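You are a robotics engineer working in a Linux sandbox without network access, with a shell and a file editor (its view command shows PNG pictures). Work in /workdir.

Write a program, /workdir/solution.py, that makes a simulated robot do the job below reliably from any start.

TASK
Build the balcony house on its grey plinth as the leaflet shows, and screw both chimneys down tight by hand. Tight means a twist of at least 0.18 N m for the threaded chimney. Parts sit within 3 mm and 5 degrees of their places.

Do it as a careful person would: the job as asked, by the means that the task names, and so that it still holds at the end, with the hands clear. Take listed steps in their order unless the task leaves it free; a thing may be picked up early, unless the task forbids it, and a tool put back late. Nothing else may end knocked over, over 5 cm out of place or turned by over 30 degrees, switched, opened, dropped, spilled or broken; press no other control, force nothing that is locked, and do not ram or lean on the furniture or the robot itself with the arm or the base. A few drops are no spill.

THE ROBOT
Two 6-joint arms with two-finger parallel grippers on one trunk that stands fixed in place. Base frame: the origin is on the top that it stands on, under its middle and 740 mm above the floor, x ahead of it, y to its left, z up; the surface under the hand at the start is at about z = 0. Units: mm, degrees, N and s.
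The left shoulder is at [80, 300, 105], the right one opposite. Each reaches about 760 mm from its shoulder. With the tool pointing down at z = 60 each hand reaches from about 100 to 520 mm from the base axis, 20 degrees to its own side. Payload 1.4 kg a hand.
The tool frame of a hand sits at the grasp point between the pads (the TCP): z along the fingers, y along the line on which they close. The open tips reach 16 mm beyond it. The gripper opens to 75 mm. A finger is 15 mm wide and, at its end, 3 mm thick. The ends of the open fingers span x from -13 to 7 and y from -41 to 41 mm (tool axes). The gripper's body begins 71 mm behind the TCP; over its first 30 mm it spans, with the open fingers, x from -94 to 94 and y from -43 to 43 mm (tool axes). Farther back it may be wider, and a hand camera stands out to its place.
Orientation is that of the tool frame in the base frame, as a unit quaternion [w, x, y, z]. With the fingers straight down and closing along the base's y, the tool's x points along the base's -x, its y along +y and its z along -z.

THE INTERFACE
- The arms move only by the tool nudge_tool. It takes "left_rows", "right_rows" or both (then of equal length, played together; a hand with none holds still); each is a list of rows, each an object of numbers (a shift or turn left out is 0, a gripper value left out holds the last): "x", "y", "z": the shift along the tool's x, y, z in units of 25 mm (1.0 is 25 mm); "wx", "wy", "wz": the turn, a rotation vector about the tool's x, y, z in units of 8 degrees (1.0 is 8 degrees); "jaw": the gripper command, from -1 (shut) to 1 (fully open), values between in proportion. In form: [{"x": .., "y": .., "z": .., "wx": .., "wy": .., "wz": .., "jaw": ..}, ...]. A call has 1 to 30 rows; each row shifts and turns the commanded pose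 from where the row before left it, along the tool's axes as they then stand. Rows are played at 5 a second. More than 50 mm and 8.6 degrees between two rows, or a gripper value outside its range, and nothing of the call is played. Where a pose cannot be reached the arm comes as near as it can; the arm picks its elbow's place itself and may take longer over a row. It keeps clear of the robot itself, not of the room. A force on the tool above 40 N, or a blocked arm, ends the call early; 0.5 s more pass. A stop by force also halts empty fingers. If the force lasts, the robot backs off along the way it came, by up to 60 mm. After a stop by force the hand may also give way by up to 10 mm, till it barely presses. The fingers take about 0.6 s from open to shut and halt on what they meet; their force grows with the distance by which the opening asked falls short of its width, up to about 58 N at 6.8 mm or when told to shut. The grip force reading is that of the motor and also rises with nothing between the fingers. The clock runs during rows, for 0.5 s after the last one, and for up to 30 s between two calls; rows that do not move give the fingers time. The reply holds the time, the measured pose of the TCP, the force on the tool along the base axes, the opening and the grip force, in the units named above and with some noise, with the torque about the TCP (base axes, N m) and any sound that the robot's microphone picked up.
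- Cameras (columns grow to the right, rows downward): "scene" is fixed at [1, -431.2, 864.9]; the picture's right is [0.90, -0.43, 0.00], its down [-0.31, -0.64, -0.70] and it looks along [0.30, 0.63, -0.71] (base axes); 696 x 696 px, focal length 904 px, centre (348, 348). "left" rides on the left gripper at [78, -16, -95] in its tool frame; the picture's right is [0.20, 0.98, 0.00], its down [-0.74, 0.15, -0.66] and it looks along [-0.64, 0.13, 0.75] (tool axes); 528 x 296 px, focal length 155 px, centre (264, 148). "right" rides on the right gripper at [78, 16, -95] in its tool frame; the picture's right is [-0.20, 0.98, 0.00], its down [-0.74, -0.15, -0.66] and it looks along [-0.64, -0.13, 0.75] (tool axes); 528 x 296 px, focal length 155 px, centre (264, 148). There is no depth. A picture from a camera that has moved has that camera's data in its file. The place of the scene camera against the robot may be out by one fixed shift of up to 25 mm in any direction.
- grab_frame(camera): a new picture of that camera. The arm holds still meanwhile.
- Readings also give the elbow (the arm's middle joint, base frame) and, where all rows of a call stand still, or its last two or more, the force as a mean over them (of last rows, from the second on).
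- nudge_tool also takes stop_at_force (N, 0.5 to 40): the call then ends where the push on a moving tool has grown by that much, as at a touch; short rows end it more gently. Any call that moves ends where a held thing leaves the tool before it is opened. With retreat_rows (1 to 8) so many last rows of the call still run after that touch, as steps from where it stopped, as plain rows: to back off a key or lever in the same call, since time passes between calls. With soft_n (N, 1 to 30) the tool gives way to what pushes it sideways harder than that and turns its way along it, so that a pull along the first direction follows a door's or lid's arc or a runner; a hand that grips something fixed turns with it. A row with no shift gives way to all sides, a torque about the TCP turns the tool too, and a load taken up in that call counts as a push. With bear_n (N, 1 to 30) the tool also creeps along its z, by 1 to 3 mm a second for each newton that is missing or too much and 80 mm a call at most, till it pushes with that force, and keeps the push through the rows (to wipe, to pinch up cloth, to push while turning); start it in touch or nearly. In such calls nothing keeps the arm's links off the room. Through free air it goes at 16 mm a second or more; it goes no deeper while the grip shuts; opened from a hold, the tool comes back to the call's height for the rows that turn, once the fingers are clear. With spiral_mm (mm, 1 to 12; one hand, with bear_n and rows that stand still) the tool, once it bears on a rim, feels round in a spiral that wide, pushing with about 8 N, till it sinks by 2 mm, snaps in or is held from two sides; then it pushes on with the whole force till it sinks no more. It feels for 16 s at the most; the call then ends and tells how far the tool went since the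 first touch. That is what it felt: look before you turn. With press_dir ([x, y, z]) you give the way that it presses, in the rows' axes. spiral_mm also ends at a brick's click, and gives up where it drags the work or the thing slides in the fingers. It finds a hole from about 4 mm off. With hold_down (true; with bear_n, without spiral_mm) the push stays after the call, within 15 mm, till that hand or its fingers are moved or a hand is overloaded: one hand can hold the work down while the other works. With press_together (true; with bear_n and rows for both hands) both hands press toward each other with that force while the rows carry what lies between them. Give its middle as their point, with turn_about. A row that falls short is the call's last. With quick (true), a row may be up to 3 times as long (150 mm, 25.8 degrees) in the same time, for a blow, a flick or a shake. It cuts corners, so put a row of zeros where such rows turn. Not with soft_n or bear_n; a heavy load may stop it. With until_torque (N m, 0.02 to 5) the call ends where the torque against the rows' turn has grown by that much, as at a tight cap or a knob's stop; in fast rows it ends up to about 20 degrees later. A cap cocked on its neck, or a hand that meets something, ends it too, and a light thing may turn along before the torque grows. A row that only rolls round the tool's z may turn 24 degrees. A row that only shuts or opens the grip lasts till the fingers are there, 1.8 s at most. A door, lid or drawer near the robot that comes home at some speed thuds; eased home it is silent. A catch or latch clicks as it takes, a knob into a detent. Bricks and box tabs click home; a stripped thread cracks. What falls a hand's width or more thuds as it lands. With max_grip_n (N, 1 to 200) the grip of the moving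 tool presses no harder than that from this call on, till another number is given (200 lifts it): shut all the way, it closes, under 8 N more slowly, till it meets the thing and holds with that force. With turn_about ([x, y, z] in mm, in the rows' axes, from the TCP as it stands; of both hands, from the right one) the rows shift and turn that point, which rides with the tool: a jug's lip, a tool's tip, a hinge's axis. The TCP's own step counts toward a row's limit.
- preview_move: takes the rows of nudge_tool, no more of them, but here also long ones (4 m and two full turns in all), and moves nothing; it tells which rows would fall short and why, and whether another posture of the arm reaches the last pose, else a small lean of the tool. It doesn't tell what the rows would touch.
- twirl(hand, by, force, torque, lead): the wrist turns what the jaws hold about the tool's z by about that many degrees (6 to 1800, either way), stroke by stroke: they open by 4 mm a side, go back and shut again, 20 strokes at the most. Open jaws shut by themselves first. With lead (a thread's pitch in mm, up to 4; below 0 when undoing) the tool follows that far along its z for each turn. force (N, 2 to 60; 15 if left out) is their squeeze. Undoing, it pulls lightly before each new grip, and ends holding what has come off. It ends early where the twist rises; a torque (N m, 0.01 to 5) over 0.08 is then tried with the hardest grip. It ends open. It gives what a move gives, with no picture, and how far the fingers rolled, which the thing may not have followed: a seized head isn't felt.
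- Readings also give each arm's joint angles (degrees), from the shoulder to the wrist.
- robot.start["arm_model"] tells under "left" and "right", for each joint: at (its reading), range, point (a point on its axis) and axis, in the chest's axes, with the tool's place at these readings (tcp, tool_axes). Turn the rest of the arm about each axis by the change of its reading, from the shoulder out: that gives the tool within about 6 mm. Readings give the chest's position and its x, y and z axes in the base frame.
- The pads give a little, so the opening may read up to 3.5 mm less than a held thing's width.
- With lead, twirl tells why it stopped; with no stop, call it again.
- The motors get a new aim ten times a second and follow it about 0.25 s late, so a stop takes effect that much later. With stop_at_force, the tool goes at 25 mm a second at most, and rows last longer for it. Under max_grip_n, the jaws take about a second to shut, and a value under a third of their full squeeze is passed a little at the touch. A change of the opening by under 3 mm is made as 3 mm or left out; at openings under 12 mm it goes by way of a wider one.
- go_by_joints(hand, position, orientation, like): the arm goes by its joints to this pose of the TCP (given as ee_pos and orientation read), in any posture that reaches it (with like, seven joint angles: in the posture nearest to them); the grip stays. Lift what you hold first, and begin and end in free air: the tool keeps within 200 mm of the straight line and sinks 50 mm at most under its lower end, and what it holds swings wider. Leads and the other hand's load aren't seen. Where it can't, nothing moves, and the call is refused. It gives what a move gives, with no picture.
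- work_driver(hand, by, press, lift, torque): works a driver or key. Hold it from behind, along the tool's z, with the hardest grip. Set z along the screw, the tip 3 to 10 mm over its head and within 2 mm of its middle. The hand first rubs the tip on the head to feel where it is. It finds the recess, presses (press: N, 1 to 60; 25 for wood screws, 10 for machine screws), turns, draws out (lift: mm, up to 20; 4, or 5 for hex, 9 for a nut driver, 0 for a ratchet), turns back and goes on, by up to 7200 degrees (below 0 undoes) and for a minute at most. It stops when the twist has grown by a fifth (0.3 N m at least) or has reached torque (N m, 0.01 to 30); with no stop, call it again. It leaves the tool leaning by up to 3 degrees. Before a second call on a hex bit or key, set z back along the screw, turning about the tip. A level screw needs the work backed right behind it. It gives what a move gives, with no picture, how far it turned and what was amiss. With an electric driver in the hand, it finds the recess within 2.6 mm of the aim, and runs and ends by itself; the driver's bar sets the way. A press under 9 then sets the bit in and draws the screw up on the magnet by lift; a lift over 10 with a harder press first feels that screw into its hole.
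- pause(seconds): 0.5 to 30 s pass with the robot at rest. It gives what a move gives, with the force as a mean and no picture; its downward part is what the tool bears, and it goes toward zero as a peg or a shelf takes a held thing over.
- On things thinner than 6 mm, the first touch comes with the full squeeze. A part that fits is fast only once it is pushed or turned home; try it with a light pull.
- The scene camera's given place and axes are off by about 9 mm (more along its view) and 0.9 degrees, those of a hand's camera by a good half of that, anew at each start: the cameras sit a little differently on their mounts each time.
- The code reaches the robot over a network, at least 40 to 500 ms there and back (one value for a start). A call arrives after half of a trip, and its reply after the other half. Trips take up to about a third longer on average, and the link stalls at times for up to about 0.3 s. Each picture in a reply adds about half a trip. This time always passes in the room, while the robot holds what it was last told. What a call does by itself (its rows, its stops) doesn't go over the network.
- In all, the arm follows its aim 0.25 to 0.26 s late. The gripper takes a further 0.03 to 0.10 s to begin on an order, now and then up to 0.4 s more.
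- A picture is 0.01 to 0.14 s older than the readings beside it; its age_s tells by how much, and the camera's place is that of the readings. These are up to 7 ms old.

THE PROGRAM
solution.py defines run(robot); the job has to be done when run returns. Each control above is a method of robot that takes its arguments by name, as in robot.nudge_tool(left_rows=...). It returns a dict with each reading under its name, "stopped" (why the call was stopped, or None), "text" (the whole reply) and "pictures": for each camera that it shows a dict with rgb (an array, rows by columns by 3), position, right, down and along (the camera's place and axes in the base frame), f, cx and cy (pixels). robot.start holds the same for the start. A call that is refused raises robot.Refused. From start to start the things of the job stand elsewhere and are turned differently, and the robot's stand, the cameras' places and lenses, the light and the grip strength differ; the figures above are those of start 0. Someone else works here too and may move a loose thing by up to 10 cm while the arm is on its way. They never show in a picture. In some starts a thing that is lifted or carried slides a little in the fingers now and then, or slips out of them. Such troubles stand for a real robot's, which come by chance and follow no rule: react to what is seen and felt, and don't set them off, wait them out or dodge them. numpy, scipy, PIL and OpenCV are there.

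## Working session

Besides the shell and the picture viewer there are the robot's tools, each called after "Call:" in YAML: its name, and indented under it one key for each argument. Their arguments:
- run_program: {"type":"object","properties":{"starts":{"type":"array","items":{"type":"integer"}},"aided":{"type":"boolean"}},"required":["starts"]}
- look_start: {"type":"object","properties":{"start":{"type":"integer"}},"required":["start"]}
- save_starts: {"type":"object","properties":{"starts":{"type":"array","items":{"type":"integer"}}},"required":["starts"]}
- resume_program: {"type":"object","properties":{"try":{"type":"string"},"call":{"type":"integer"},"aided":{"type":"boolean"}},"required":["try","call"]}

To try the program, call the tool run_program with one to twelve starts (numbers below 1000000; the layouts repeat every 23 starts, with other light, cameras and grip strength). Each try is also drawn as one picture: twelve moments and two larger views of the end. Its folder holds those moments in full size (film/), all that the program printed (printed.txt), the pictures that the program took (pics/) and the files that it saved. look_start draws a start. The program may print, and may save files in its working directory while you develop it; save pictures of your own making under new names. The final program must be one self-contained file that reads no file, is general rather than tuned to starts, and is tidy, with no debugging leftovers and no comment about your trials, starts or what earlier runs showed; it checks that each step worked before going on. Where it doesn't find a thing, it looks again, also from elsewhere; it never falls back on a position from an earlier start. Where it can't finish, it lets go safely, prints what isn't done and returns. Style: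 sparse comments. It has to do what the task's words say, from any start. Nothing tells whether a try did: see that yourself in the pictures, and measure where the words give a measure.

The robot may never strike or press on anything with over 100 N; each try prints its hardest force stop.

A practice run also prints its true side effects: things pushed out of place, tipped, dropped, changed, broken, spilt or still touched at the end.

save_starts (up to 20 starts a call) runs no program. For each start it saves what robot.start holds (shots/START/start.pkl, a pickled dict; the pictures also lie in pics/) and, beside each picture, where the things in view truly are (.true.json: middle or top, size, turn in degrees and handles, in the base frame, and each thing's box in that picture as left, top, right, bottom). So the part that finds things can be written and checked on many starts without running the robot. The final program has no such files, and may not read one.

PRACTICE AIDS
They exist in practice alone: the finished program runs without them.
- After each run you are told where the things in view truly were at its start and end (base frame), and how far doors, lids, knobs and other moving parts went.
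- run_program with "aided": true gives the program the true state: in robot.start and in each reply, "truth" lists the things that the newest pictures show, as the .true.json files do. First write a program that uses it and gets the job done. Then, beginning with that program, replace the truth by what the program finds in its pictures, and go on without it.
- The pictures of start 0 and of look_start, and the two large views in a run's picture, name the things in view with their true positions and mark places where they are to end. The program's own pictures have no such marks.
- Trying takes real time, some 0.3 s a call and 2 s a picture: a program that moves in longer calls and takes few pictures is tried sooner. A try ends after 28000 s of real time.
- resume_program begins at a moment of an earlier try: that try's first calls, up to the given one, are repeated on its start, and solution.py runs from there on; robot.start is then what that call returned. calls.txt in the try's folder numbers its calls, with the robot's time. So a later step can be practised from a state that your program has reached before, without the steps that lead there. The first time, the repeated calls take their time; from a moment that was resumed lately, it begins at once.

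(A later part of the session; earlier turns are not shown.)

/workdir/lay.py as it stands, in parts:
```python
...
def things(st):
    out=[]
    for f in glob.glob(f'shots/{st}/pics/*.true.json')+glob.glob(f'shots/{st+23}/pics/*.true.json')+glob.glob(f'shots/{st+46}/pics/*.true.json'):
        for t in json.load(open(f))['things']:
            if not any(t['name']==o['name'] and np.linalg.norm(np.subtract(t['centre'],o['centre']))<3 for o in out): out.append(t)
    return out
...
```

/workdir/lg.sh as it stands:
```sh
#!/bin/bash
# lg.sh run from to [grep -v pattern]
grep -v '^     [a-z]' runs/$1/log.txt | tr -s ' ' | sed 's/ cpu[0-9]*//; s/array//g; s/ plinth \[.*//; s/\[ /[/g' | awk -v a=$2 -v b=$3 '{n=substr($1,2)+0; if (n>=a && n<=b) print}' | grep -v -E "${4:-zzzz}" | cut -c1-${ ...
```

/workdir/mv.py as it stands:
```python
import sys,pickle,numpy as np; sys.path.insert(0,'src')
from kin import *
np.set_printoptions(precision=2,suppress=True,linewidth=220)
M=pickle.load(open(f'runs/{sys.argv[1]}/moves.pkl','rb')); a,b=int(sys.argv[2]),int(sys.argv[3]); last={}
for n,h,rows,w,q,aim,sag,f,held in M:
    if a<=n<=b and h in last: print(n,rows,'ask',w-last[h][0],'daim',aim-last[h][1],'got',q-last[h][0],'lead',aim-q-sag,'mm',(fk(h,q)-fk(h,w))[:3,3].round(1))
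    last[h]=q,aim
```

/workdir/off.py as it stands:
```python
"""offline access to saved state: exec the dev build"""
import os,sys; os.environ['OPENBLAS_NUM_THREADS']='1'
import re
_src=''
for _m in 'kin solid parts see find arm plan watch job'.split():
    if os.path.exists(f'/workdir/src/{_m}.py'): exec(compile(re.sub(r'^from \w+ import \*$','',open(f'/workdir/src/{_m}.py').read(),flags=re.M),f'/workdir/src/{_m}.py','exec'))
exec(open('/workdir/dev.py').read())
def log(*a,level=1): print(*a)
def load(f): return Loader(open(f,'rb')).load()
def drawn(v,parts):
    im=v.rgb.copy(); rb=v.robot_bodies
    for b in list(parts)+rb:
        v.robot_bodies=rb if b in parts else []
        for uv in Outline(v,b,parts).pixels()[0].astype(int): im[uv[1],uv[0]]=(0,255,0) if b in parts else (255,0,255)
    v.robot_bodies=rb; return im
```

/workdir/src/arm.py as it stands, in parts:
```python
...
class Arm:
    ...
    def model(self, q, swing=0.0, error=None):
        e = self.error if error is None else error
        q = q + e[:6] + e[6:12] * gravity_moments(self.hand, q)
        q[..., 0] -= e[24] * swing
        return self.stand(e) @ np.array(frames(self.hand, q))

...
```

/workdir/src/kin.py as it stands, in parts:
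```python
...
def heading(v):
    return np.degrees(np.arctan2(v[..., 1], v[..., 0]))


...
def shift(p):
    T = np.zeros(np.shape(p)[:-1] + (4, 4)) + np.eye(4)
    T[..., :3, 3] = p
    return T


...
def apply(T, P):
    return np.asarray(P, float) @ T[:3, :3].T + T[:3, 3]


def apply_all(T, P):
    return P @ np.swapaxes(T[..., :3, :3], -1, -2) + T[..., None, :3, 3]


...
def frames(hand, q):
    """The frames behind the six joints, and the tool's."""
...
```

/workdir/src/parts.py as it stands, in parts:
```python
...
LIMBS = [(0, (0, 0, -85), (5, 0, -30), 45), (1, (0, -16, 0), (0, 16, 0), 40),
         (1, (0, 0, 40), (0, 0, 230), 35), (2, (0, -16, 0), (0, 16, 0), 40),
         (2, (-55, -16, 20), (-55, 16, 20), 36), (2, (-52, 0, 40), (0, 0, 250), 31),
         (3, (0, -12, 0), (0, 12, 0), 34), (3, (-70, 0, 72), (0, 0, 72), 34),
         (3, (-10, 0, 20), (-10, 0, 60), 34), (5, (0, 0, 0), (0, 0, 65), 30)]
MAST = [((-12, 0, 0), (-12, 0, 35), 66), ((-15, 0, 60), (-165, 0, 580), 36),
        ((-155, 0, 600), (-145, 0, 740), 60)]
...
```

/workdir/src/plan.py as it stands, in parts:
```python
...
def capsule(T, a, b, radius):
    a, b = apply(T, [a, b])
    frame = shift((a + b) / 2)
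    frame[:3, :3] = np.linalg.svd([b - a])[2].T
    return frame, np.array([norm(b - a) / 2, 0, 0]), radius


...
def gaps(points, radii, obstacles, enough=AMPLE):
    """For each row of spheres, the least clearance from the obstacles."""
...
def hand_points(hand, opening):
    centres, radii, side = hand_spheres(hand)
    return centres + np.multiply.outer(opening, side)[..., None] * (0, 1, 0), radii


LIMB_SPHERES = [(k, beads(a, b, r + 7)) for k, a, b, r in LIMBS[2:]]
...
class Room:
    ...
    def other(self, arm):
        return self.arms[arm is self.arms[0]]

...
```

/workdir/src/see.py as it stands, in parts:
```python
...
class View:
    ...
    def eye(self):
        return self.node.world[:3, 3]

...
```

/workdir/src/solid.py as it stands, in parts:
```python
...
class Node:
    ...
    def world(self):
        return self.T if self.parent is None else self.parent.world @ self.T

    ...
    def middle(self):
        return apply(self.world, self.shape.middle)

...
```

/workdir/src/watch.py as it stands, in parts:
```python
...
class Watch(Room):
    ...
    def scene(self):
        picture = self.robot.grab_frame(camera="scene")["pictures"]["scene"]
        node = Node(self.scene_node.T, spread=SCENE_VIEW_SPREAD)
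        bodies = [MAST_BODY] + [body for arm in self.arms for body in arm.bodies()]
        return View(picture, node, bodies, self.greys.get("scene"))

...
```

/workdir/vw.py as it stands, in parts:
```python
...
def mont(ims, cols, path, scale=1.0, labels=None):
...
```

```bash
cd /workdir && grep "HEARD" runs/01[5-8]*/log.txt | grep -v "stops so\|thud" | grep -v "018_start8\|018_start1/" | sed 's/runs.//; s/.log.txt//; s/ cpu[0-9]*//; s/hand out of reach, approached as far as the arm can//; s/(1 is at the shoulder)//' | cut -c1-150; cat > /tmp/a.py <<'E'
exec(open('off.py').read())
import glob,re
def where(j,arm,q,width,ob):
    links=np.array(frames(arm.hand,q[None])); P,r=hand_points(arm.hand,width)
    out=[]
    groups=[('hand',apply_all(links[-1],P)[0],r,P)]+[(f'limb{k}',apply_all(links[k],s[:,:3])[0],s[:,3]-7,s[:,:3]) for k,s in LIMB_SPHERES]
    for n,W,r,P in groups:
        for oi,o in enumerate(ob):
            g=gaps(W[:,None],r[:,None],[o],200); i=g.argmin(); out.append((round(g[i]),n,P[i].round(),W[i].round(),oi))
    return sorted(out,key=lambda x:x[0])[:2]
for run in ('018_start1','018_start8'):
    j=load(sorted(glob.glob(f'runs/{run}/ck_*.pkl'))[1])
    M=pickle.load(open(f'runs/{run}/moves.pkl','rb')); Q={}
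    calls=[int(l[1:].split()[0]) for l in open(f'runs/{run}/log.txt') if 'would meet' in l]
    k=0
    for n,h,rows,w,q,aim,sag,f,held in M:
        Q[h]=q
        if n in calls and (k:=k+1)<7:
            arm=j.arms[h=='right']; o=j.other(arm); links=frames(o.hand,Q[o.hand])
            ob=[capsule(np.eye(4),*m) for m in MAST]+[capsule(links[k],*r) for k,*r in LIMBS]
            own=[capsule(frames(h,q)[k],*r) for k,*r in LIMBS[:2]]
            print(run,n,h,q.round(),where(j,arm,q,50,ob))
E
python /tmp/a.py | sed 's/array//g; s/  */ /g'
```

```text
015_start1:[2 1s] HEARD left : row 2 (row 2: joint 4 at its end ; short by 12.0 mm and 0.0 degrees)
015_start11:[4 4s] HEARD right : row 2 (row 2: joint 4 at its end ; short by 14.0 mm and 0.0 degrees)
015_start16:[2 1s] HEARD left : row 2 (row 2: joint 4 at its end ; short by 10.0 mm and 0.0 degrees)
015_start16:[4 4s] HEARD right : row 2 (row 2: joint 4 at its end ; short by 12.0 mm and 0.0 degrees)
015_start18:[2 1s] HEARD left : row 2 (row 2: joint 4 at its end ; short by 14.0 mm and 0.0 degrees)
015_start18:[4 5s] HEARD right : row 2 (row 2: joint 4 at its end ; short by 12.0 mm and 0.0 degrees)
015_start18:[117 195s] HEARD left : row 1 (row 1: the arm can't take that pose from this posture; short by 0.0 mm and 4.0 degrees)
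015_start19:[2 1s] HEARD left : row 2 (row 2: joint 4 at its end ; short by 12.0 mm and 0.0 degrees)
015_start2:[2 2s] HEARD left : row 2 (row 2: joint 4 at its end ; short by 11.0 mm and 0.0 degrees)
015_start2:[4 5s] HEARD right : row 2 (row 2: joint 4 at its end ; short by 14.0 mm and 0.0 degrees)
015_start21:[2 1s] HEARD left : row 2 (row 2: joint 4 at its end ; short by 10.0 mm and 0.0 degrees)
015_start21:[4 4s] HEARD right : row 2 (row 2: joint 4 at its end ; short by 13.0 mm and 0.0 degrees)
015_start22:[2 2s] HEARD left : row 2 (row 2: joint 4 at its end ; short by 10.0 mm and 0.0 degrees)
015_start22:[4 6s] HEARD right : row 2 (row 2: joint 4 at its end ; short by 10.0 mm and 0.0 degrees)
015_start3:[2 1s] HEARD left : row 2 (row 2: joint 4 at its end ; short by 10.0 mm and 0.0 degrees)
015_start3:[4 4s] HEARD right : row 2 (row 2: joint 4 at its end ; short by 11.0 mm and 0.0 degrees)
015_start3:[280 610s] HEARD right : row 6 (row 6: joint 6 at its end ; short by 8.0 mm and 4.0 degrees)
015_start5:[4 6s] HEARD right : row 2 (row 2: joint 4 at its end ; short by 12.0 mm and 0.0 degrees)
015_start7:[2 1s] HEARD left : row 2 (row 2: joint 4 at its end ; short by 11.0 mm and 0.0 degrees)
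015_start7:[4 4s] HEARD right : row 2 (row 2: joint 4 at its end ; short by 14.0 mm and 0.0 degrees)
015_start8:[2 1s] HEARD left : row 2 (row 2: joint 4 at its end ; short by 6.0 mm and 0.0 degrees)
015_start8:[4 4s] HEARD right : row 2 (row 2: joint 4 at its end ; short by 15.0 mm and 0.0 degrees)
018_start11:[74 146s] HEARD the left forearm leant on something, up to 30 N
018_start11:[75 147s] HEARD the left forearm leant on something, up to 7 N
018_start11:[76 148s] HEARD the left forearm leant on something, up to 8 N
018_start19:[880 1250s] HEARD right : row 27 (row 27: the arm would meet the robot's body; short by 12.0 mm and 7.0 degrees)
018_start5:[785 980s] HEARD left : row 1 (row 1: the arm would meet the robot's body; short by 10.0 mm and 0.0 degrees)
018_start5:[820 1050s] HEARD left : row 1 (row 1: the arm would meet the robot's body; short by 8.0 mm and 0.0 degrees)
018_start1 160 right [ 79. -51. 157. 22. 116. 17.] [(96, 'hand', ([ -3., 38., -48.]), ([108., -97., 117.]), 0), (115, 'hand', ([ -4., 40., -59.]), ([ 101., -102., 124.]), 1)]
018_start1 192 right [ 80. -51. 157. 21. 117. 17.] [(94, 'hand', ([ -3., 38., -48.]), ([108., -95., 116.]), 0), (113, 'hand', ([ -4., 40., -59.]), ([ 101., -100., 123.]), 1)]
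018_start1 222 right [ 80. -51. 157. 22. 117. 18.] [(94, 'hand', ([ -3., 38., -48.]), ([107., -95., 117.]), 0), (113, 'hand', ([ -4., 40., -59.]), ([ 100., -100., 124.]), 1)]
018_start1 252 right [ 80. -51. 157. 22. 117. 18.] [(93, 'hand', ([ -3., 38., -48.]), ([107., -95., 116.]), 0), (112, 'hand', ([ -4., 40., -59.]), ([ 100., -100., 122.]), 1)]
018_start1 284 right [ 79. -51. 157. 22. 117. 18.] [(95, 'hand', ([ -4., 40., -59.]), ([ 102., -101., 123.]), 0), (114, 'hand', ([ -4., 40., -59.]), ([ 102., -101., 123.]), 1)]
018_start1 317 right [ 80. -51. 157. 22. 117. 18.] [(94, 'hand', ([ -3., 38., -48.]), ([107., -95., 116.]), 0), (112, 'hand', ([ -4., 40., -59.]), ([ 100., -100., 123.]), 1)]
018_start8 751 right [78. 52. 39. 46. 76. -8.] [(0, 'hand', ([ 1., 26., 14.]), ([122., 304., 114.]), 4), (7, 'hand', ([-55., 40., -59.]), ([116., 292., 206.]), 5)]
018_start8 773 right [ 83. 48. 46. 42. 113. 29.] [(7, 'limb3', ([-70., 0., 72.]), ([133., 261., 320.]), 6), (13, 'limb3', ([-70., 0., 72.]), ([133., 261., 320.]), 5)]
018_start8 775 left [-70. -9. 73. 78. 90. -5.] [(7, 'limb2', ([ 0., -16., 0.]), ([ 67., 273., 366.]), 10), (14, 'limb1', ([ 0., 0., 230.]), ([ 54., 284., 332.]), 10)]
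018_start8 777 right [ 83. 48. 46. 43. 113. 29.] [(8, 'limb3', ([-70., 0., 72.]), ([134., 261., 319.]), 6), (14, 'limb3', ([-70., 0., 72.]), ([134., 261., 319.]), 5)]
018_start8 788 right [78. 43. 58. 29. 75. -7.] [(-2, 'hand', ([ 1., 26., 14.]), ([121., 307., 111.]), 4), (5, 'hand', ([-80., 40., -59.]), ([115., 301., 221.]), 5)]
018_start8 803 right [78. 43. 58. 29. 75. -8.] [(-1, 'hand', ([ 1., 26., 14.]), ([122., 308., 112.]), 4), (5, 'hand', ([-80., 40., -59.]), ([116., 301., 221.]), 5)]
```

```bash
cd /workdir && cat > /tmp/a.py <<'E'
exec(open('off.py').read())
import glob,re
def where(j,arm,q,width,ob,first=1):
    links=np.array(frames(arm.hand,q[None])); P,r=hand_points(arm.hand,width)
    out=[]
    groups=[('hand',apply_all(links[-1],P)[0],r,P)]+[(f'limb{k}',apply_all(links[k],s[:,:3])[0],s[:,3]-7,s[:,:3]) for k,s in LIMB_SPHERES[first:]]
    for n,W,r,P in groups:
        for oi,o in enumerate(ob):
            g=gaps(W[:,None],r[:,None],[o],200); i=g.argmin(); out.append((round(g[i]),n,P[i].round(),W[i].round(),oi))
    return sorted(out,key=lambda x:x[0])[:3]
for run,calls in (('018_start1',[160]),('018_start5',[785,820]),('018_start19',[880]),('018_start11',[72,73,74,75,76])):
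    j=load(sorted(glob.glob(f'runs/{run}/ck_*.pkl'))[1])
    M=pickle.load(open(f'runs/{run}/moves.pkl','rb')); Q={}
    for n,h,rows,w,q,aim,sag,f,held in M:
        if n in calls:
            arm=j.arms[h=='right']
            ob=[capsule(np.eye(4),*m) for m in MAST]+[capsule(frames(h,q)[k],*r) for k,*r in LIMBS[:3]]+[capsule(shift(arm.foot), (0, 0, 0), (0, 0, 70), 52)]
            print(run,n,h,rows,q.round(),w.round(),f,where(j,arm,q,50,ob,4))
E
python /tmp/a.py | sed 's/array//g; s/  */ /g'; W=200 ./lg.sh 018_start11 40 80 'vs truth'
```

```text
018_start1 160 right 4 [ 79. -51. 157. 22. 116. 17.] [ 79. -50. 162. 15. 117. 18.] [-0.3 0.1 0.3] [(22, 'hand', ([ 88., 20., -122.]), ([ 48., -193., 82.]), 4), (32, 'hand', ([ 88., 20., -122.]), ([ 48., -193., 82.]), 6), (33, 'hand', ([ 88., 20., -122.]), ([ 48., -193., 82.]), 3)]
018_start5 785 left 3 [ 67. -41. 154. 28. 109. 23.] [ 67. -38. 159. 22. 109. 23.] [-0.2 -0.4 0.9] [(20, 'hand', ([ 88., -20., -122.]), ([ 48., 193., 84.]), 4), (31, 'hand', ([ 88., -20., -122.]), ([ 48., 193., 84.]), 6), (34, 'hand', ([ 88., -20., -122.]), ([ 48., 193., 84.]), 3)]
018_start5 820 left 3 [ 67. -40. 154. 29. 109. 23.] [ 67. -38. 159. 22. 109. 23.] [ 1. -0.2 0.3] [(19, 'hand', ([ 88., -20., -122.]), ([ 48., 195., 84.]), 4), (30, 'hand', ([ 88., -20., -122.]), ([ 48., 195., 84.]), 6), (32, 'hand', ([ 88., -20., -122.]), ([ 48., 195., 84.]), 3)]
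018_start19 880 right 32 [-89. -29. 149. 63. 73. 76.] [-130. -24. 152. 63. 61. 67.] [ 0.9 -0.2 -0.4] [(11, 'hand', ([-29., -40., -59.]), ([ 98., -380., 92.]), 4), (22, 'hand', ([-55., -40., -59.]), ([ 75., -386., 85.]), 6), (23, 'hand', ([-55., -40., -59.]), ([ 75., -386., 85.]), 3)]
018_start11 72 left 4 [ 26. 17. 101. 68. 104. 115.] [ 26. 17. 101. 68. 104. 115.] [ 0.2 0.4 -0.2] [(187, 'limb3', ([ 0., -12., 0.]), ([362., 141., 296.]), 5), (188, 'hand', ([-80., 40., -59.]), ([322., 220., 128.]), 5), (196, 'limb3', ([ 0., 0., 72.]), ([360., 155., 224.]), 5)]
018_start11 73 left 1 [ 26. 17. 101. 68. 104. 115.] [ 26. 17. 101. 68. 104. 115.] [-1.7 -0.4 0.9] [(187, 'limb3', ([ 0., -12., 0.]), ([362., 141., 295.]), 5), (188, 'hand', ([-80., 40., -59.]), ([322., 220., 128.]), 5), (196, 'limb3', ([ 0., 0., 72.]), ([360., 155., 223.]), 5)]
018_start11 74 left 29 [ 19. 11. 107. 55. 107. 69.] [ 13. 9. 112. 49. 100. 41.] [-2.9 2.4 -7.8] [(184, 'limb3', ([ 0., 12., 0.]), ([360., 207., 301.]), 5), (198, 'limb3', ([-10., 0., 20.]), ([368., 191., 283.]), 5), (200, 'hand', ([-4., 26., 14.]), ([356., 223., 43.]), 0)]
018_start11 75 left 1 [ 19. 11. 107. 55. 107. 69.] [ 19. 11. 107. 55. 107. 69.] [-3.1 2.4 -6.1] [(184, 'limb3', ([ 0., 12., 0.]), ([361., 206., 301.]), 5), (198, 'limb3', ([-10., 0., 20.]), ([368., 191., 283.]), 5), (200, 'hand', ([-4., 26., 14.]), ([356., 222., 43.]), 0)]
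018_start11 76 left 1 [ 20. 11. 107. 55. 107. 69.] [ 19. 11. 107. 55. 107. 69.] [-0.3 -0.8 -0.5] [(184, 'limb3', ([ 0., -12., 0.]), ([353., 183., 301.]), 5), (198, 'limb3', ([-10., 0., 20.]), ([368., 191., 283.]), 5), (200, 'hand', ([-4., 26., 14.]), ([356., 222., 43.]), 0)]
[45 77s] mount right [1.34 -1.94 9.63 0.41 0.26 -0.14] [0.93 165.92]
[45 77s] reviewed 16 16 ['door rack', 'chimney']
[45 77s] hunted []
[66 129s] calibrated 25 [0.84 15445.1 ] [] rms [0.13 0.16 0.1 0.06 0.05 0.04]
[66 129s] drag planned [46.88 59.28]
[68 137s] refind
[70 138s] refind
[72 140s] at grasp [-0.77 0.18 0.76 0.06 -0.2 -0.34] [-0.11 0.94 -0.55]
[73 141s] shut 8.8 8.4 [-0.79 0.85 -1.35]
[74 146s] STOPPED stopped in row 21 (left hand): the arm was blocked; the commanded pose is now the measured one
[74 146s] HEARD the left forearm leant on something, up to 30 N
[75 147s] HEARD the left forearm leant on something, up to 7 N
[75 147s] dragged [2.06 6.03 10.29 0.04 2.95 20.74] 10.2
[76 148s] HEARD the left forearm leant on something, up to 8 N
[79 150s] house [-2.17 -14.66 -9.89 -0.93 -2.63 12.05] [0.26 0.42 0.42 0.67] [([0.76, 194.63]), ([0.6 , 246.79])]
[79 150s] drag planned [21.57 34.97]
[79 150s] LEG upper storey left [201.8 -18.29] pinch [-60. 1.65 55. ] lean 21.0 [1. 15.28 0. 0. ]
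```

```bash
cd /workdir && W=175 ./lg.sh 018_start16 150 420 'lower|at grasp|shut |vs truth|house|TRUE' | head -60
```

```text
[152 239s] hold door [-1.41 0.02 -1.37 0.2 -2.73 0.17] [3.49] [([0.83, 120.01]), ([0.74, 12.53])]
[162 248s] gauge door [0.01 -0.12 0.06 0.22 -0.06 0.04] 0.76 [(0.76, 0.1), (0.63, 2.7), (0.43, 6.7), (0.22, 9.8)] [0.14 0.36 126.59]
[162 248s] LEG floor left [274.12 128.93] pinch [0. -37.5 14.6] lean 0.0 [1. 30.03 0. 0. ]
[165 259s] refind floor [-0.05 0.51 0.21 0.05 -0.01 -0.16] [0.92 0.88] [0.92 0.99 138.72]
[168 260s] refind floor [0.15 0.29 0.02 0.15 -0.02 0.07] [0.82] [0.82 0.97 162.44]
[173 264s] hold floor [0.16 0.17 -0.2 -0.55 -0.4 -0.04] [3.81] [([0.75, 220.26])]
[175 268s] hold floor [0.3 0.04 -0.11 -0.52 -0.4 0.16] [3.89] [([0.78, 209.57])]
[182 274s] refind floor [0.25 -0.69 0.07 0.09 -0. 0.07] [0.85 0.81] [0.85 0.99 147.18]
[182 274s] LEG floor right final pinch [0. -37.5 17.2] lean 35.0 [0. 16.17 0. 0. ]
[186 288s] refind floor [-0.77 -0.04 -0.11 -0.11 -0.09 0.04] [0.86 0.82] [0.86 0.96 107.83]
[189 290s] refind floor [0.27 0.17 0.01 0.02 0.03 -0.02] [0.11] [0.13 0.72 184.35]
[189 290s] SETBACK the floor is not where it was
[207 327s] sighted floor 0.84 [187.74 97.83 9.26] [0.01 0. 1. ]
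[217 355s] located floor 0.82 [188. 97.71 8.49] [-0. 0.01 1. ] 0.0 [0.82 0.95 828.45]
[217 355s] searched [274.01 128.04 25. ] []
[217 355s] LEG floor right final pinch [0. -37.5 17.2] lean 28.0 [0. 18.25 0. 0. ]
[220 372s] refind floor [-0.86 0.65 0.52 -0.33 -0.14 0.06] [0.88 0.84] [0.88 0.98 117.62]
[222 373s] refind floor [0.53 0.21 -0.01 0.06 0.04 -0.01] [0.81] [0.81 0.94 180.23]
[227 377s] hold floor [-0.47 0.18 1.08 -0.05 0.07 -0.01] [4.01] [([0.79, 226.86])]
[230 381s] hold floor [-0.57 0.11 0.91 0.09 0.1 0.04] [4.01] [([0.79, 223.53]), ([0.82, 148.45])]
[236 385s] hold floor [-0.57 0.06 1.07 0.01 0.1 0.07] [4.12] [([0.82, 221.32]), ([0.84, 145.7 ])]
[248 397s] gauge floor [-0.45 -1.2 0.39 -0.19 0.47 0.3 ] 0.75 [(0.75, 0.4), (0.75, 0.4), (0.3, 7.5)] [0.3 0.9 279.41]
[248 397s] LEG upper storey left final pinch [-60. 1.65 55. ] lean 63.0 [1. 31.25 4. 0. ]
[251 407s] refind upper storey [0.21 0.82 -0.18 -0.08 -0.18 -0.05] [0.5 0.43] [0.7 0.52 151.4 ]
[253 409s] refind upper storey [-0.12 0.07 -0.05 -0. 0.02 0.08] [0.36] [0.63 0.43 161.4 ]
[258 413s] hold upper storey [2.9 -0.49 5.05 0.71 -6.4 -0.73] [1.77 2.2 2.04 0. ] [([0.03, 174.9 ])]
[258 413s] SETBACK the upper storey has slid in the fingers, or its place has moved
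[261 415s] hold upper storey [2.79 -0.5 5.27 0.83 -6.27 -0.66] [2.67 2.07 1.94 0. ] [([0.07, 217.46])]
[264 419s] hold upper storey [2.56 -0.51 5.54 0.73 -5.51 -0.35] [3.17] [([0.78, 105.93])]
[276 429s] refind upper storey [9.57 -3.19 0.14 0.03 -0.06 -1.55] [0.79 0.79] [0.83 0.88 107.69]
[283 448s] LEG upper storey left final pinch [-60. 1.65 55. ] lean 63.0 [1. 26.32 0. 0. ]
[288 461s] refind upper storey [0.1 0.42 -0.1 -0.02 -0.04 -0.1 ] [0.82 0.77] [0.81 0.9 106.15]
[291 463s] refind upper storey [-0.38 1.06 0.04 0.01 0.04 0.24] [0.83] [0.83 0.86 114.46]
[301 471s] hold upper storey [1.27 -0. -0.86 -0.8 -0.09 -0.08] [3.45] [([0.84, 109.72])]
[304 475s] hold upper storey [1.17 -0.01 -0.61 -0.42 0.02 0.11] [3.51] [([0.83, 108.03]), ([0.81, 273.58])]
[310 480s] SETBACK the left hand was held up
[314 482s] hold upper storey [1.02 0.01 -0.58 -1. 0.51 -0.07] [3.58] [([0.88, 108.74])]
[316 487s] hold upper storey [1.11 0.06 -0.62 -1.1 -0.17 -0.31] [3.47] [([0.87, 100.09])]
[327 496s] refind upper storey [1.21 4.9 0.01 -0.01 -0.09 -0.19] [0.26 0.32] [0.8 0.3 107.05]
[334 514s] LEG upper storey left final pinch [-60. 1.65 55. ] lean 63.0 [1. 29.39 0. 0. ]
[338 528s] refind upper storey [-0.01 1.43 -0.02 0.01 -0.04 0.08] [0.38 0.34] [0.83 0.31 105.97]
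[340 530s] refind upper storey [0.26 0.13 0.07 0.03 0.01 0.16] [0.28] [0.89 0.16 107.38]
[340 530s] SETBACK the upper storey is not where it was
[355 563s] sighted upper storey 0.69 [282.08 -16.72 35.84] [0. 0. -1.]
[364 592s] located upper storey 0.72 [282.05 -16.67 35.99] [0. 0. -1.] 0.0 [0.79 0.76 1558.72]
[364 592s] searched [283.15 -17.79 25. ] []
[364 592s] LEG upper storey right [325.01 30.02] pinch [-60. 1.65 40. ] lean 135.0 [3. 46.11 0. 1. ]
[366 604s] refind upper storey [0.04 0.79 -0.14 0.11 -0.05 0.13] [0.79 0.75] [0.85 0.78 137.11]
[368 605s] refind upper storey [0.04 -0.16 -0.09 0.04 -0.04 -0.03] [0.8] [0.81 0.84 108.26]
[375 610s] hold upper storey [-1.53 0.13 -0.35 0.12 -0.35 -0.46] [2.89] [([0.87, 55.18])]
[375 610s] no low route
[378 619s] hold upper storey [-1.46 0.14 -0.61 0.13 0.01 -0.6 ] [3.16] [([0.94, 57.51])]
[388 627s] refind upper storey [-0.09 -1.37 0.43 -0.56 -0.03 0. ] [0.83 0.79] [0.83 0.84 57.06]
[388 627s] LEG upper storey left [311.18 87.43] pinch [-60. 1.65 40. ] lean 45.0 [1. 30.64 0. 1. ]
[392 639s] refind upper storey [-0.07 0.85 -0.77 0.21 0.06 -0.02] [0.79 0.75] [0.79 0.95 71.96]
[394 640s] refind upper storey [-0.09 -0. -0.3 0.01 0.09 -0.05] [0.6] [0.6 0.88 141.16]
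[404 648s] hold upper storey [-0.41 -0.02 -1.61 -0.62 -0.24 0.41] [2.79 2.61 2.45 2.18] [([0.58, 181.84])]
[406 654s] hold upper storey [-0.44 0.05 -1.84 -0.49 -0.05 0.27] [3.34 2.22 3.04] [([0.7 , 185.25])]
[418 663s] refind upper storey [0.53 -2.25 0.12 0. -0.01 0.85] [0.76 0.72] [0.76 0.93 155.23]
[418 663s] LEG upper storey right final pinch [-60. 1.65 40. ] lean 56.0 [0. 16.99 0. 0. ]
```

```bash
cd /workdir && ls runs/018_start16/s_0[23]*upper* | tr '\n' ' ' | sed 's/runs.018_start16.//g'; python -c "
from vw import *
r='runs/018_start16/'
import glob
ims=[cv2.imread(glob.glob(r+f's_0{n}_*')[0])[...,::-1] for n in (253,291,340,364)]
t=[ims[0][:400,520:1040],ims[1][:400,520:1040],ims[2][:400,:520],ims[2][:400,520:1040],ims[3][:400,:520],ims[3][:400,520:1040],ims[3][:400,1040:],ims[3][400:,:520]]
mont(t,4,'v/a.jpg',0.72)
"; W=250 ./lg.sh 018_start16 304 364 'house|hold|refind' | sed 's/vs truth.*upp /upp /' | cut -c1-170; W=175 ./lg.sh 018_start3 100 900 'lower|at grasp|shut |vs truth|house|TRUE' | grep -E "upper|SETBACK" | grep -v hold | head -24
```

```text
s_0253_refindupperstorey.jpg s_0258_holdupperstorey.jpg s_0261_holdupperstorey.jpg s_0264_holdupperstorey.jpg s_0291_refindupperstorey.jpg s_0301_holdupperstorey.jpg s_0304_holdupperstorey.jpg s_0314_holdupperstorey.jpg s_0316_holdupperstorey.jpg s_0327_refindupperstorey.jpg s_0338_refindupperstorey.jpg s_0340_refindupperstorey.jpg s_0364_locatedupperstorey.jpg s_0368_refindupperstorey.jpg s_0375_holdupperstorey.jpg s_0378_holdupperstorey.jpg s_0394_refindupperstorey.jpg [310 480s] SETBACK the left hand was held up
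[310 480s] upp 0,-2,2/0 | flo 1,-3,-0/1
[323 493s] lower -2.5 [5.08 -1.42 2.74] [-0.08 -1.09 0.47] [0.1 0. 0.1]
[334 514s] LEG upper storey left final pinch [-60. 1.65 55. ] lean 63.0 [1. 29.39 0. 0. ]
[340 530s] SETBACK the upper storey is not where it was
[340 530s] vs truth han -2,-2,-1/0 | chi -2,-1,0/21 | roo 0,-1,-0/-0 | gro -0,-1,-0/-0 | pli -2,-2,0/0 | bal -1,-2,-0 | bal -1,-3,-0 | bal -2,-4,-0 | shu -2,-3,-0/-0 | ba
[355 563s] sighted upper storey 0.69 [282.08 -16.72 35.84] [0. 0. -1.]
[364 592s] located upper storey 0.72 [282.05 -16.67 35.99] [0. 0. -1.] 0.0 [0.79 0.76 1558.72]
[364 592s] searched [283.15 -17.79 25. ] []
[364 592s] LEG upper storey right [325.01 30.02] pinch [-60. 1.65 40. ] lean 135.0 [3. 46.11 0. 1. ]
[285 362s] LEG upper storey left final pinch [-60. 1.65 55. ] lean 63.0 [1. 26.28 0. 0. ]
[288 372s] refind upper storey [-1.07 0.86 -0.07 -0.01 -0.04 0.02] [0.39 0.35] [0.84 0.31 106.79]
[291 374s] refind upper storey [0.93 -0.38 -0.11 0.04 -0.05 -0.03] [0.26] [0.84 0.16 115.99]
[291 374s] SETBACK the upper storey is not where it was
[306 405s] sighted upper storey 0.69 [468.75 5.39 35.34] [0. 0. -1.]
[314 434s] located upper storey 0.69 [468.66 5.39 35.73] [-0. 0. -1.] 0.0 [0.78 0.74 1356.49]
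[314 434s] LEG upper storey left [237. 30.1] pinch [60. 1.65 40. ] lean 157.5 [4. 50.23 0. 1. ]
[317 452s] refind upper storey [0.13 0.45 -0.49 0.24 0.03 -0.12] [0.8 0.77] [0.86 0.79 200.94]
[319 454s] refind upper storey [-0.06 0.03 -0.11 0.02 -0.06 0.03] [0.83] [0.86 0.82 216.58]
[337 471s] refind upper storey [0.18 0.92 -0.28 0.01 -0.01 1. ] [0.78 0.74] [0.87 0.75 202.14]
[337 471s] LEG upper storey left [137.57 109. ] pinch [-60. 1.65 40. ] lean 150.0 [2. 32.53 0. 1. ]
[339 478s] refind upper storey [0.35 1.01 0.27 -0.01 0.01 -2.39] [0.02 -0.01] [0.13 0.05 238.55]
[339 478s] SETBACK the upper storey is not where it was
[353 503s] sighted upper storey 0.71 [208.2 -66.79 36.06] [-0. 0.01 -1. ]
[361 532s] located upper storey 0.64 [207.8 -66.15 36.43] [0. -0.01 -1. ] 0.0 [0.68 0.78 1464.72]
[361 532s] LEG upper storey left [126.69 22.24] pinch [0. 0. 54.] lean 180.0 [4. 46.85 0. 1. ]
[364 552s] refind upper storey [-0.33 0.6 0.29 -0.5 -0.16 -0.06] [0.82 0.78] [0.87 0.79 229.21]
[366 553s] refind upper storey [-0.05 0.02 0.02 0. -0.01 0.06] [0.79] [0.83 0.8 263.21]
[379 568s] refind upper storey [-0.29 -0.48 -0.16 -0.02 0.03 0.11] [0.82 0.78] [0.86 0.8 230.19]
[379 568s] LEG upper storey left [200.56 163.33] pinch [-58. 1.65 16. ] lean 150.0 [2. 34.25 0. 1. ]
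[382 570s] refind upper storey [0.2 0.45 0.07 -0.02 0.04 -0.06] [0.82 0.78] [0.85 0.81 151.28]
[384 572s] refind upper storey [0. -0.27 -0.05 -0.03 0.03 -0.03] [0.72] [0.81 0.75 149.71]
[406 596s] refind upper storey [-0.01 2.44 -0.18 0.15 0.01 -0.01] [0.85 0.81] [0.85 0.9 67.12]
[406 596s] LEG upper storey right final pinch [-60. 1.65 40. ] lean 37.5 [0. 15.34 0. 1. ]
```

View /workdir/v/a.jpg

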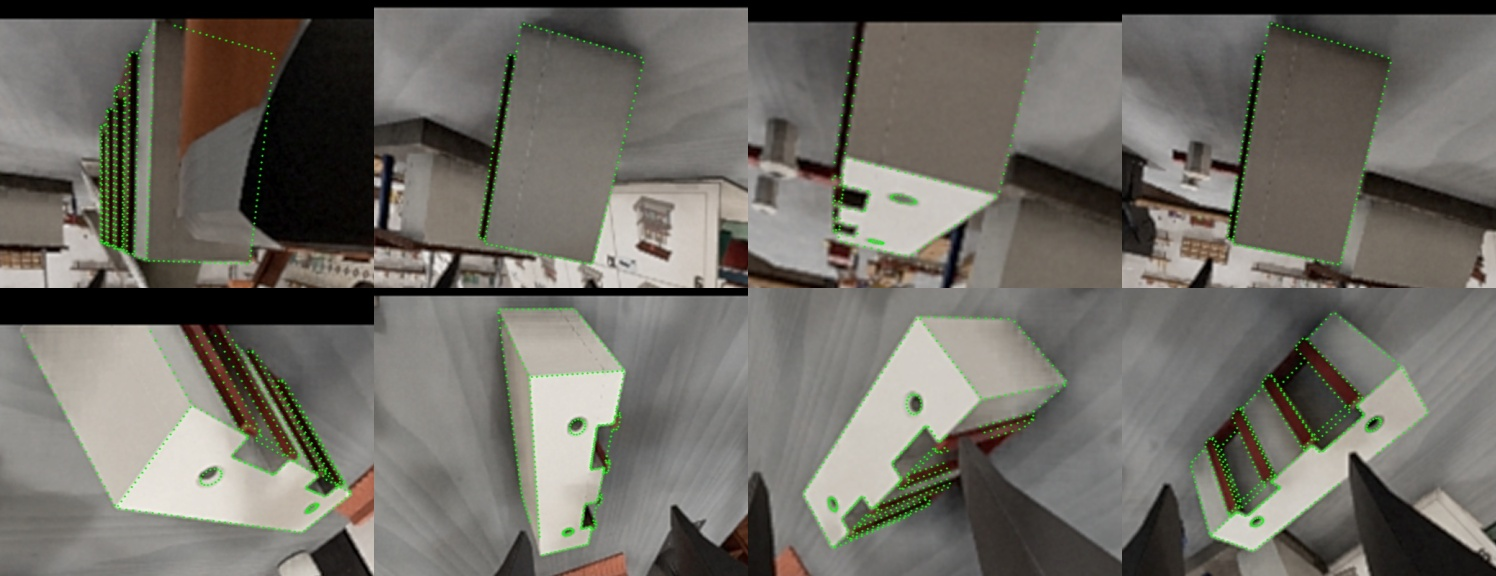

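```bash
cd /workdir && cat lay.py | head -20; python - <<'E'
import json,numpy as np
from lay import things
KIT=('house plinth','ground storey','upper storey','balcony floor','tiled roof','handrail','baluster','threaded chimney','house door','balcony shutter')
for s in range(23):
    L=things(s)
    K=np.array([t['centre'] for t in L if t['name'] in KIT])
    print(s,'kit x',K[:,0].min().round(),K[:,0].max().round(),'y',K[:,1].min().round(),K[:,1].max().round(),' '.join(f"{t['name'][:12]}({t['centre'][0]:.0f},{t['centre'][1]:.0f})" for t in L if t['name'] not in KIT))
E
```

```text
import json,glob,pickle,numpy as np,cv2,sys
sys.path.insert(0,'src')
from kin import *
from vw import mont
def things(st):
    out=[]
    for f in glob.glob(f'shots/{st}/pics/*.true.json')+glob.glob(f'shots/{st+23}/pics/*.true.json')+glob.glob(f'shots/{st+46}/pics/*.true.json'):
        for t in json.load(open(f))['things']:
            if not any(t['name']==o['name'] and np.linalg.norm(np.subtract(t['centre'],o['centre']))<3 for o in out): out.append(t)
    return out
COL={'house plinth':(150,150,150),'ground storey':(255,120,120),'upper storey':(255,255,255),'balcony floor':(140,80,40),'tiled roof':(230,110,50),'handrail':(255,0,0),'baluster':(60,90,255),'threaded chimney':(255,255,255),'house door':(0,200,0),'balcony shutter':(255,230,0)}
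def draw(st):
    k=0.3; im=np.zeros((int(900*k),int(1650*k),3),np.uint8)+30
    px=lambda p:(int((800-p[1])*k*8),int((820-p[0])*k*8))
    for s in (300,-300):
        for r in (40,300,500): cv2.circle(im,px((60,s)),int(r*k*8),(70,70,70),1,16,3)
    for t in things(st):
        c=np.array([[1,1],[1,-1],[-1,-1],[-1,1]])*np.array(t['size'][:2])/2
        P=c@rz(t['yaw'])[:2,:2].T+t['centre'][:2]
        cv2.polylines(im,[np.array([px(p) for p in P])],True,COL.get(t['name'],(0,160,160)),1,16,3)
0 kit x 123.0 501.0 y -63.0 680.0 bus bumper(407,-286)
1 kit x 114.0 605.0 y -494.0 185.0 lacquer tin(490,345)
2 kit x 210.0 617.0 y -163.0 497.0 bus roof(380,-305)
3 kit x 170.0 534.0 y -494.0 252.0 lacquer tin(490,345)
4 kit x 161.0 470.0 y -463.0 216.0 lacquer tin(490,345)
5 kit x 177.0 504.0 y -63.0 606.0 bus bumper(407,-286)
6 kit x 156.0 508.0 y -63.0 670.0 bus bumper(407,-286)
7 kit x 162.0 556.0 y -514.0 269.0 lacquer tin(490,345)
8 kit x 137.0 546.0 y -124.0 684.0 bus bumper(407,-286)
9 kit x 146.0 479.0 y -122.0 576.0 bus bumper(407,-286)
10 kit x 174.0 509.0 y -163.0 534.0 bus roof(380,-305)
11 kit x 213.0 532.0 y -83.0 590.0 bus bumper(407,-286)
12 kit x 159.0 566.0 y -463.0 248.0 lacquer tin(490,345)
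13 kit x 142.0 542.0 y -499.0 234.0 lacquer tin(490,345)
14 kit x 186.0 482.0 y -123.0 606.0 bus bumper(407,-286)
15 kit x 114.0 490.0 y -463.0 199.0 lacquer tin(490,345)
16 kit x 163.0 581.0 y -470.0 286.0 lacquer tin(490,345) lacquer tin(590,330)
17 kit x 160.0 593.0 y -207.0 468.0 bus roof(380,-305)
18 kit x 148.0 513.0 y -163.0 522.0 bus roof(380,-305)
19 kit x 224.0 525.0 y -520.0 269.0 bus bonnet(222,-605)
20 kit x 216.0 531.0 y -63.0 659.0 bus bumper(407,-286)
21 kit x 169.0 547.0 y -130.0 596.0 bus bumper(407,-286)
22 kit x 89.0 513.0 y -164.0 531.0 bus roof(380,-305)
```

```bash
cd /workdir && python -c "
from vw import *
ims=[cv2.imread(f)[...,::-1] for f in ('runs/018_start16/pics/010_scene.png' if 0 else sorted(__import__('glob').glob('runs/018_start16/pics/*scene.png'))[2], sorted(__import__('glob').glob('runs/018_start18/pics/*scene.png'))[2])]
mont(ims,2,'v/a.jpg',0.9)
"; cat > /tmp/a.py <<'E'
exec(open('off.py').read())
j=load('runs/018_start16/ck_248.pkl')
print(j.strip)
for p in j.parts:
    if p.parent is None: print(p.name,p.middle.round(),round(heading(p.world[:,0])),end='; ')
M=pickle.load(open('runs/018_start16/moves.pkl','rb'))
for n,h,rows,w,q,aim,sag,f,held in M:
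    if 250<=n<=257 or 303<=n<=310: a=j.arms[h=='right']; T=a.model(q)[-1]; print(n,h,rows,T[:3,3].round(),apply(T,(85,-22,-119)).round(),(a.model(w)[-1]-T)[:3,3].round(1),f)
E
python /tmp/a.py
```

```text
[[  40.   -480.56]
 [ 455.    339.15]]
handrail [ 231. -210.    5.] 171; peg rack [ 358. -408.    7.] 90; chimney [ 161. -287.   15.] 19; roof [256. 285.  18.] 6; plinth [ 420. -179.  106.] -15; baluster [ 277. -141.   20.] -4; baluster [ 309. -306.   20.] 4; baluster [ 494. -474.   20.] 8; shutter [ 428. -466.   38.] 90; baluster [ 502. -326.   20.] 10; shutter [ 428. -350.   38.] 90; door rack [ 428. -408.    9.] 90; leaflet [ 649. -187.  133.] -90; chimney [ 205. -142.   15.] -4; upper storey [582. 166.  36.] -96; 250 left 24 [578. 235. 144.] [538. 375. 118.] [ 0.3  0.7 -4.1] [-1.4 -0.9 -0.2]
252 left 3 [584. 234.  93.] [547. 375.  66.] [-0.  -0.6 -0.2] [0.6 0.3 0.4]
255 left 3 [588. 234.  62.] [550. 374.  34.] [ 0.3  0.2 -1.9] [-0.5 -0.2  0.5]
256 left 1 [585. 232.  63.] [545. 372.  33.] [ 3.6  1.8 -3.6] [-2.3  0.8  1.2]
257 left 3 [582. 234.  78.] [542. 374.  53.] [ 2.4 -1.6 13.1] [-0.6 -0.3 -2.3]
305 left 2 [ 361. -134.  273.] [ 216. -116.  253.] [0.9 1.2 6.8] [ 0.6 -1.7 -0.5]
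306 left 1 [ 361. -134.  272.] [ 216. -116.  252.] [0.9 0.9 7.3] [ 0.9  0.3 -1.9]
307 left 1 [ 362. -132.  276.] [ 217. -114.  257.] [-0.2 -0.9  1.8] [-0.3  2.3 -3.4]
308 left 1 [ 363. -133.  272.] [ 218. -116.  252.] [1.2 1.7 8. ] [-0.2 -1.7 -0.7]
309 left 1 [ 364. -132.  273.] [ 218. -114.  254.] [-0.  -0.2  5.1] [-0.2  1.2 -3.5]
310 left 1 [ 363. -133.  272.] [ 217. -116.  252.] [1.9 1.5 7.7] [ 1.3 -1.2 -1.3]
```

View /workdir/v/a.jpg

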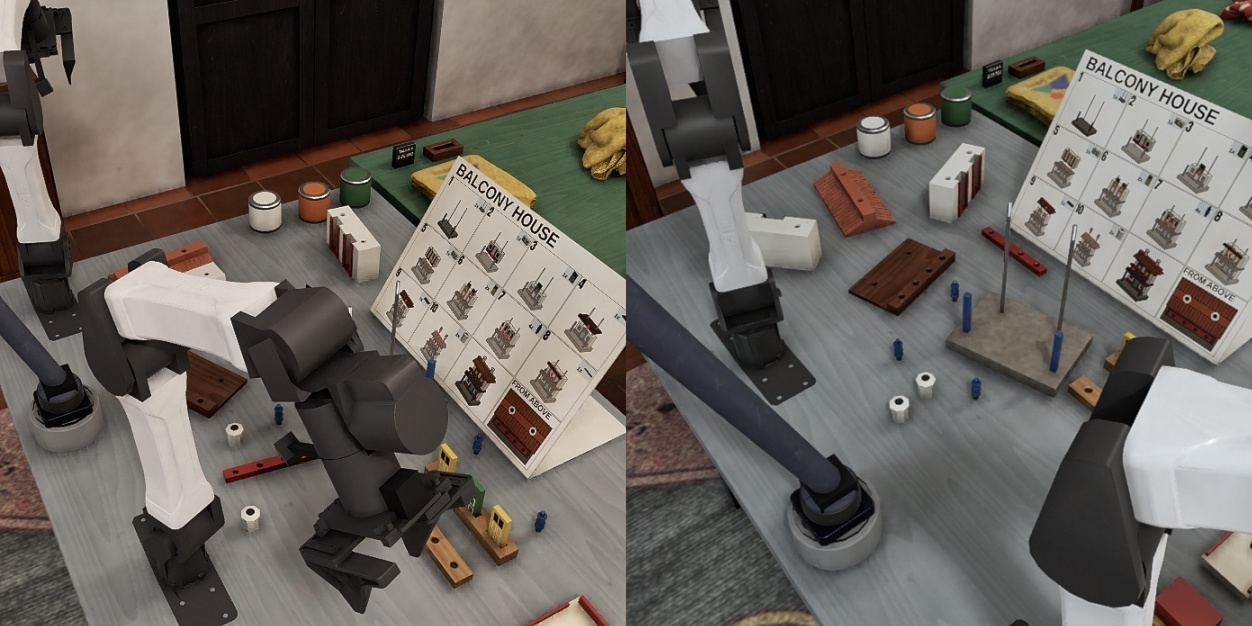

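```bash
cd /workdir && python mv.py 018_start16 302 310 | cut -c1-200 | sed 's/  */ /g'; grep -n "held up" runs/018_start19/log.txt | cut -c1-30; W=175 ./lg.sh 018_start21 0 900 'lower|at grasp|shut |vs truth|TRUE' | grep -E "INJ|SETBACK|LEG|located|HEARD|STOP" | cut -c1-120 | head -50
```

```text
302 16 ask [ 37.79 36.51 -102. 68.59 75.66 48.26] daim [ 38.4 38.02 -101.2 68.93 76.3 49.12] got [ 37.98 35.8 -100.42 69.51 74.5 48.49] lead [ 0.04 1.19 -2.16 -0.5 
305 2 ask [ 0.14 -2.39 7.77 -6.77 1.89 0.14] daim [ 0.25 -3.81 9.96 -7.01 1.16 0.3 ] got [ 0.14 -1.56 7.2 -5.7 1.31 0.16] lead [ 0.17 -1.31 1.15 -1.49 1. 0.37] mm [-0.8 -1.5 -6.8]
306 1 ask [ 0.02 -0.83 0.57 -1.07 0.58 -0.02] daim [ 0.03 -0.44 0.41 -0.41 0.35 -0.08] got [ 0.03 -0.76 1.62 -1.27 0.06 -0.09] lead [ 0.17 -0.76 -0.21 -0.34 1.13 0.39] mm [-0.8 -1.1 -7.3]
307 1 ask [-0.16 0.86 -2.83 1.88 -0.12 -0.14] daim [-0.43 2.08 -3.2 2.68 -1.03 -0.61] got [-0.28 0.68 -2.31 1.81 -0.33 -0.12] lead [ 0.02 0.66 -1.1 0.49 0.44 -0.1 ] mm [ 0.3 0.8 -1.8]
308 1 ask [-0.02 -0.74 1.26 -1.61 0.85 0.2 ] daim [-0.04 -1.85 2.81 -2.5 0.82 0.6 ] got [ 0.05 -0.26 1.66 -1.3 0.34 0.31] lead [-0.07 -0.96 0.18 -0.73 0.91 0.19] mm [-1.1 -2. -8. ]
309 1 ask [-0.18 0.82 -2.97 2.03 -0.14 -0.17] daim [-0.31 2.17 -3.82 3.12 -0.77 -0.57] got [-0.19 0.36 -1.14 1.03 -0.2 -0.36] lead [-0.19 0.95 -2.41 1.42 0.21 -0.02] mm [ 0. 0.1 -5.1]
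310 1 ask [ 0.1 -0.84 0.74 -1.34 0.71 0.25] daim [ 0.27 -2.18 3.63 -3. 0.88 0.68] got [ 0.2 -0.71 1.68 -1.34 0.11 0.49] lead [-0.11 -0.6 -0.36 -0.41 0.98 0.17] mm [-1.8 -1.8 -7.7]
580:[739 1032s cpu128] SETBACK
595:[765 1076s cpu130] SETBACK
602:[779 1110s cpu134] SETBACK
683:[907 1296s cpu153] SETBACK
[81 155s] LEG ground storey left [118.2 91.11] pinch [42. 1.65 54. ] lean 0.0 [1. 31.99 0. 0. ]
[100 182s] LEG ground storey left final pinch [54. 1.65 40. ] lean 56.0 [0. 17.39 0. 0. ]
[138 224s] LEG door left final pinch [0. 0. 56.] lean 56.0 [0. 16.28 0. 0. ]
[168 255s] LEG floor left final pinch [0. -37.5 17.2] lean 35.0 [0. 16.31 0. 0. ]
[181 272s] INJECT floor 10 13 [398.3 233.01 255.77]
[182 274s] HEARD heard: thud
[199 303s] SETBACK the floor is not in its place
[224 358s] located floor 0.77 [280.24 318.62 23.47] [0.22 -0.09 -0.97] None [0.77 0.98 859.32]
[236 399s] located chimney 0.38 [533.48 247.1 8.03] [0.25 0.93 0.27] None [0.38 0.87 80.71]
[260 458s] located chimney 0.32 [533.98 249.65 8.32] [0.5 0.86 0.14] None [0.32 0.84 149.64]
[286 521s] located chimney 0.26 [533.12 151.44 13.86] [-0.04 0.9 -0.44] None [0.3 0.74 169.02]
[309 575s] located chimney 0.3 [535.14 154.71 12.02] [-0.02 -0.99 0.11] 0.0 [0.32 0.8 89.83]
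[332 631s] located chimney 0.32 [534.1 153.22 14.02] [-0.97 0.21 0.09] None [0.33 0.83 108.13]
[366 708s] located chimney 0.22 [500.89 731.53 14.64] [0.4 0.25 -0.88] None [0.24 0.78 206.87]
[400 784s] located chimney 0.3 [510.5 -278.79 14.31] [-0.23 -0.23 -0.95] None [0.35 0.71 240.71]
[435 862s] located chimney 0.27 [504.58 -435.36 13.46] [-0.72 0.51 -0.47] None [0.29 0.77 197.44]
[448 888s] LEG floor right [180.9 447.88] pinch [66. -37.5 8.9] lean 90.0 [3. 43.48 6. 1. ]
[463 910s] SETBACK the floor has slid in the fingers, or its place has moved
[511 1001s] located chimney 0.37 [548.8 -65.87 13.2 ] [0.17 0.64 -0.75] None [0.39 0.78 227.68]
[526 1043s] LEG floor left final pinch [-36. -37.5 17.2] lean 28.0 [0. 20.32 0. 0. ]
[560 1084s] LEG upper storey left final pinch [60. 1.65 40. ] lean 42.0 [0. 23.94 6. 0. ]
[577 1107s] INJECT upper storey 32 34 [417.5 179.42 263.66]
[579 1110s] SETBACK injected drop
[583 1116s] STOPPED stopped in row 14 (left hand): the held thing left the tool; the commanded pose is now the measured 
[583 1116s] SETBACK the left arm was stopped on its way
[609 1179s] located upper storey 0.58 [343.76 -24.84 40.16] [-0.06 -1. 0.02] None [0.65 0.75 1351.67]
[619 1213s] located baluster 0.37 [327.15 137.45 20.05] [-0.43 0.25 0.87] None [0.48 1. 23.62]
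[640 1268s] located baluster 0.33 [419.45 59.03 94.37] [-0.12 0.91 -0.39] None [0.33 0.85 97.35]
[661 1313s] located shutter 0.18 [205.31 -214.3 -4.2 ] [-0.78 -0.41 0.48] None [0.42 0.27 126.43]
[670 1333s] located upper storey 0.46 [335.25 -19.39 40.36] [-0.06 -1. 0.03] None [0.56 0.67 1463.69]
[693 1418s] located upper storey 0.58 [335.23 -18.49 38.98] [-0.05 -1. 0.02] None [0.65 0.74 1575.87]
[705 1458s] located baluster 0.21 [280.38 60.46 0.59] [0.09 0.95 -0.29] None [0.26 0.67 92.66]
[727 1512s] located baluster 0.19 [406.98 60.48 -3.42] [0.26 0.9 0.35] None [0.27 0.56 50.64]
[748 1566s] located baluster 0.42 [393.35 23.92 3.5 ] [0.27 0.84 -0.48] None [0.42 0.92 27.28]
[782 1649s] located shutter 0.16 [200.7 -193.52 1.55] [-0.96 -0.22 0.18] None [0.39 0.26 139.5 ]
[790 1668s] located baluster 0.23 [264.59 6.33 7.29] [0.98 0.03 -0.19] None [0.26 0.74 103.51]
[823 1749s] located shutter 0.53 [823.72 694.16 28.4 ] [0.39 -0.92 -0.04] None [0.53 0.84 123.59]
[847 1803s] located baluster 0.37 [332.78 -884.83 24.84] [-0.42 -0.89 0.2 ] None [0.37 0.87 107.37]
[868 1848s] located baluster 0.27 [293.06 -1015.75 17.97] [0.01 -0.18 -0.98] None [0.27 0.94 79.48]
[868 1848s] LEG upper storey left [124.43 562.59] pinch [56. -6. 36.] lean 90.0 [3. 36.81 0. 1. ]
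[873 1863s] SETBACK the left hand was held up
[878 1874s] SETBACK the house is not to be seen in its place
[884 1889s] SETBACK the house is not to be seen in its place
[889 1903s] SETBACK the house is not to be seen in its place
[896 1923s] SETBACK the house is not to be seen in its place
```

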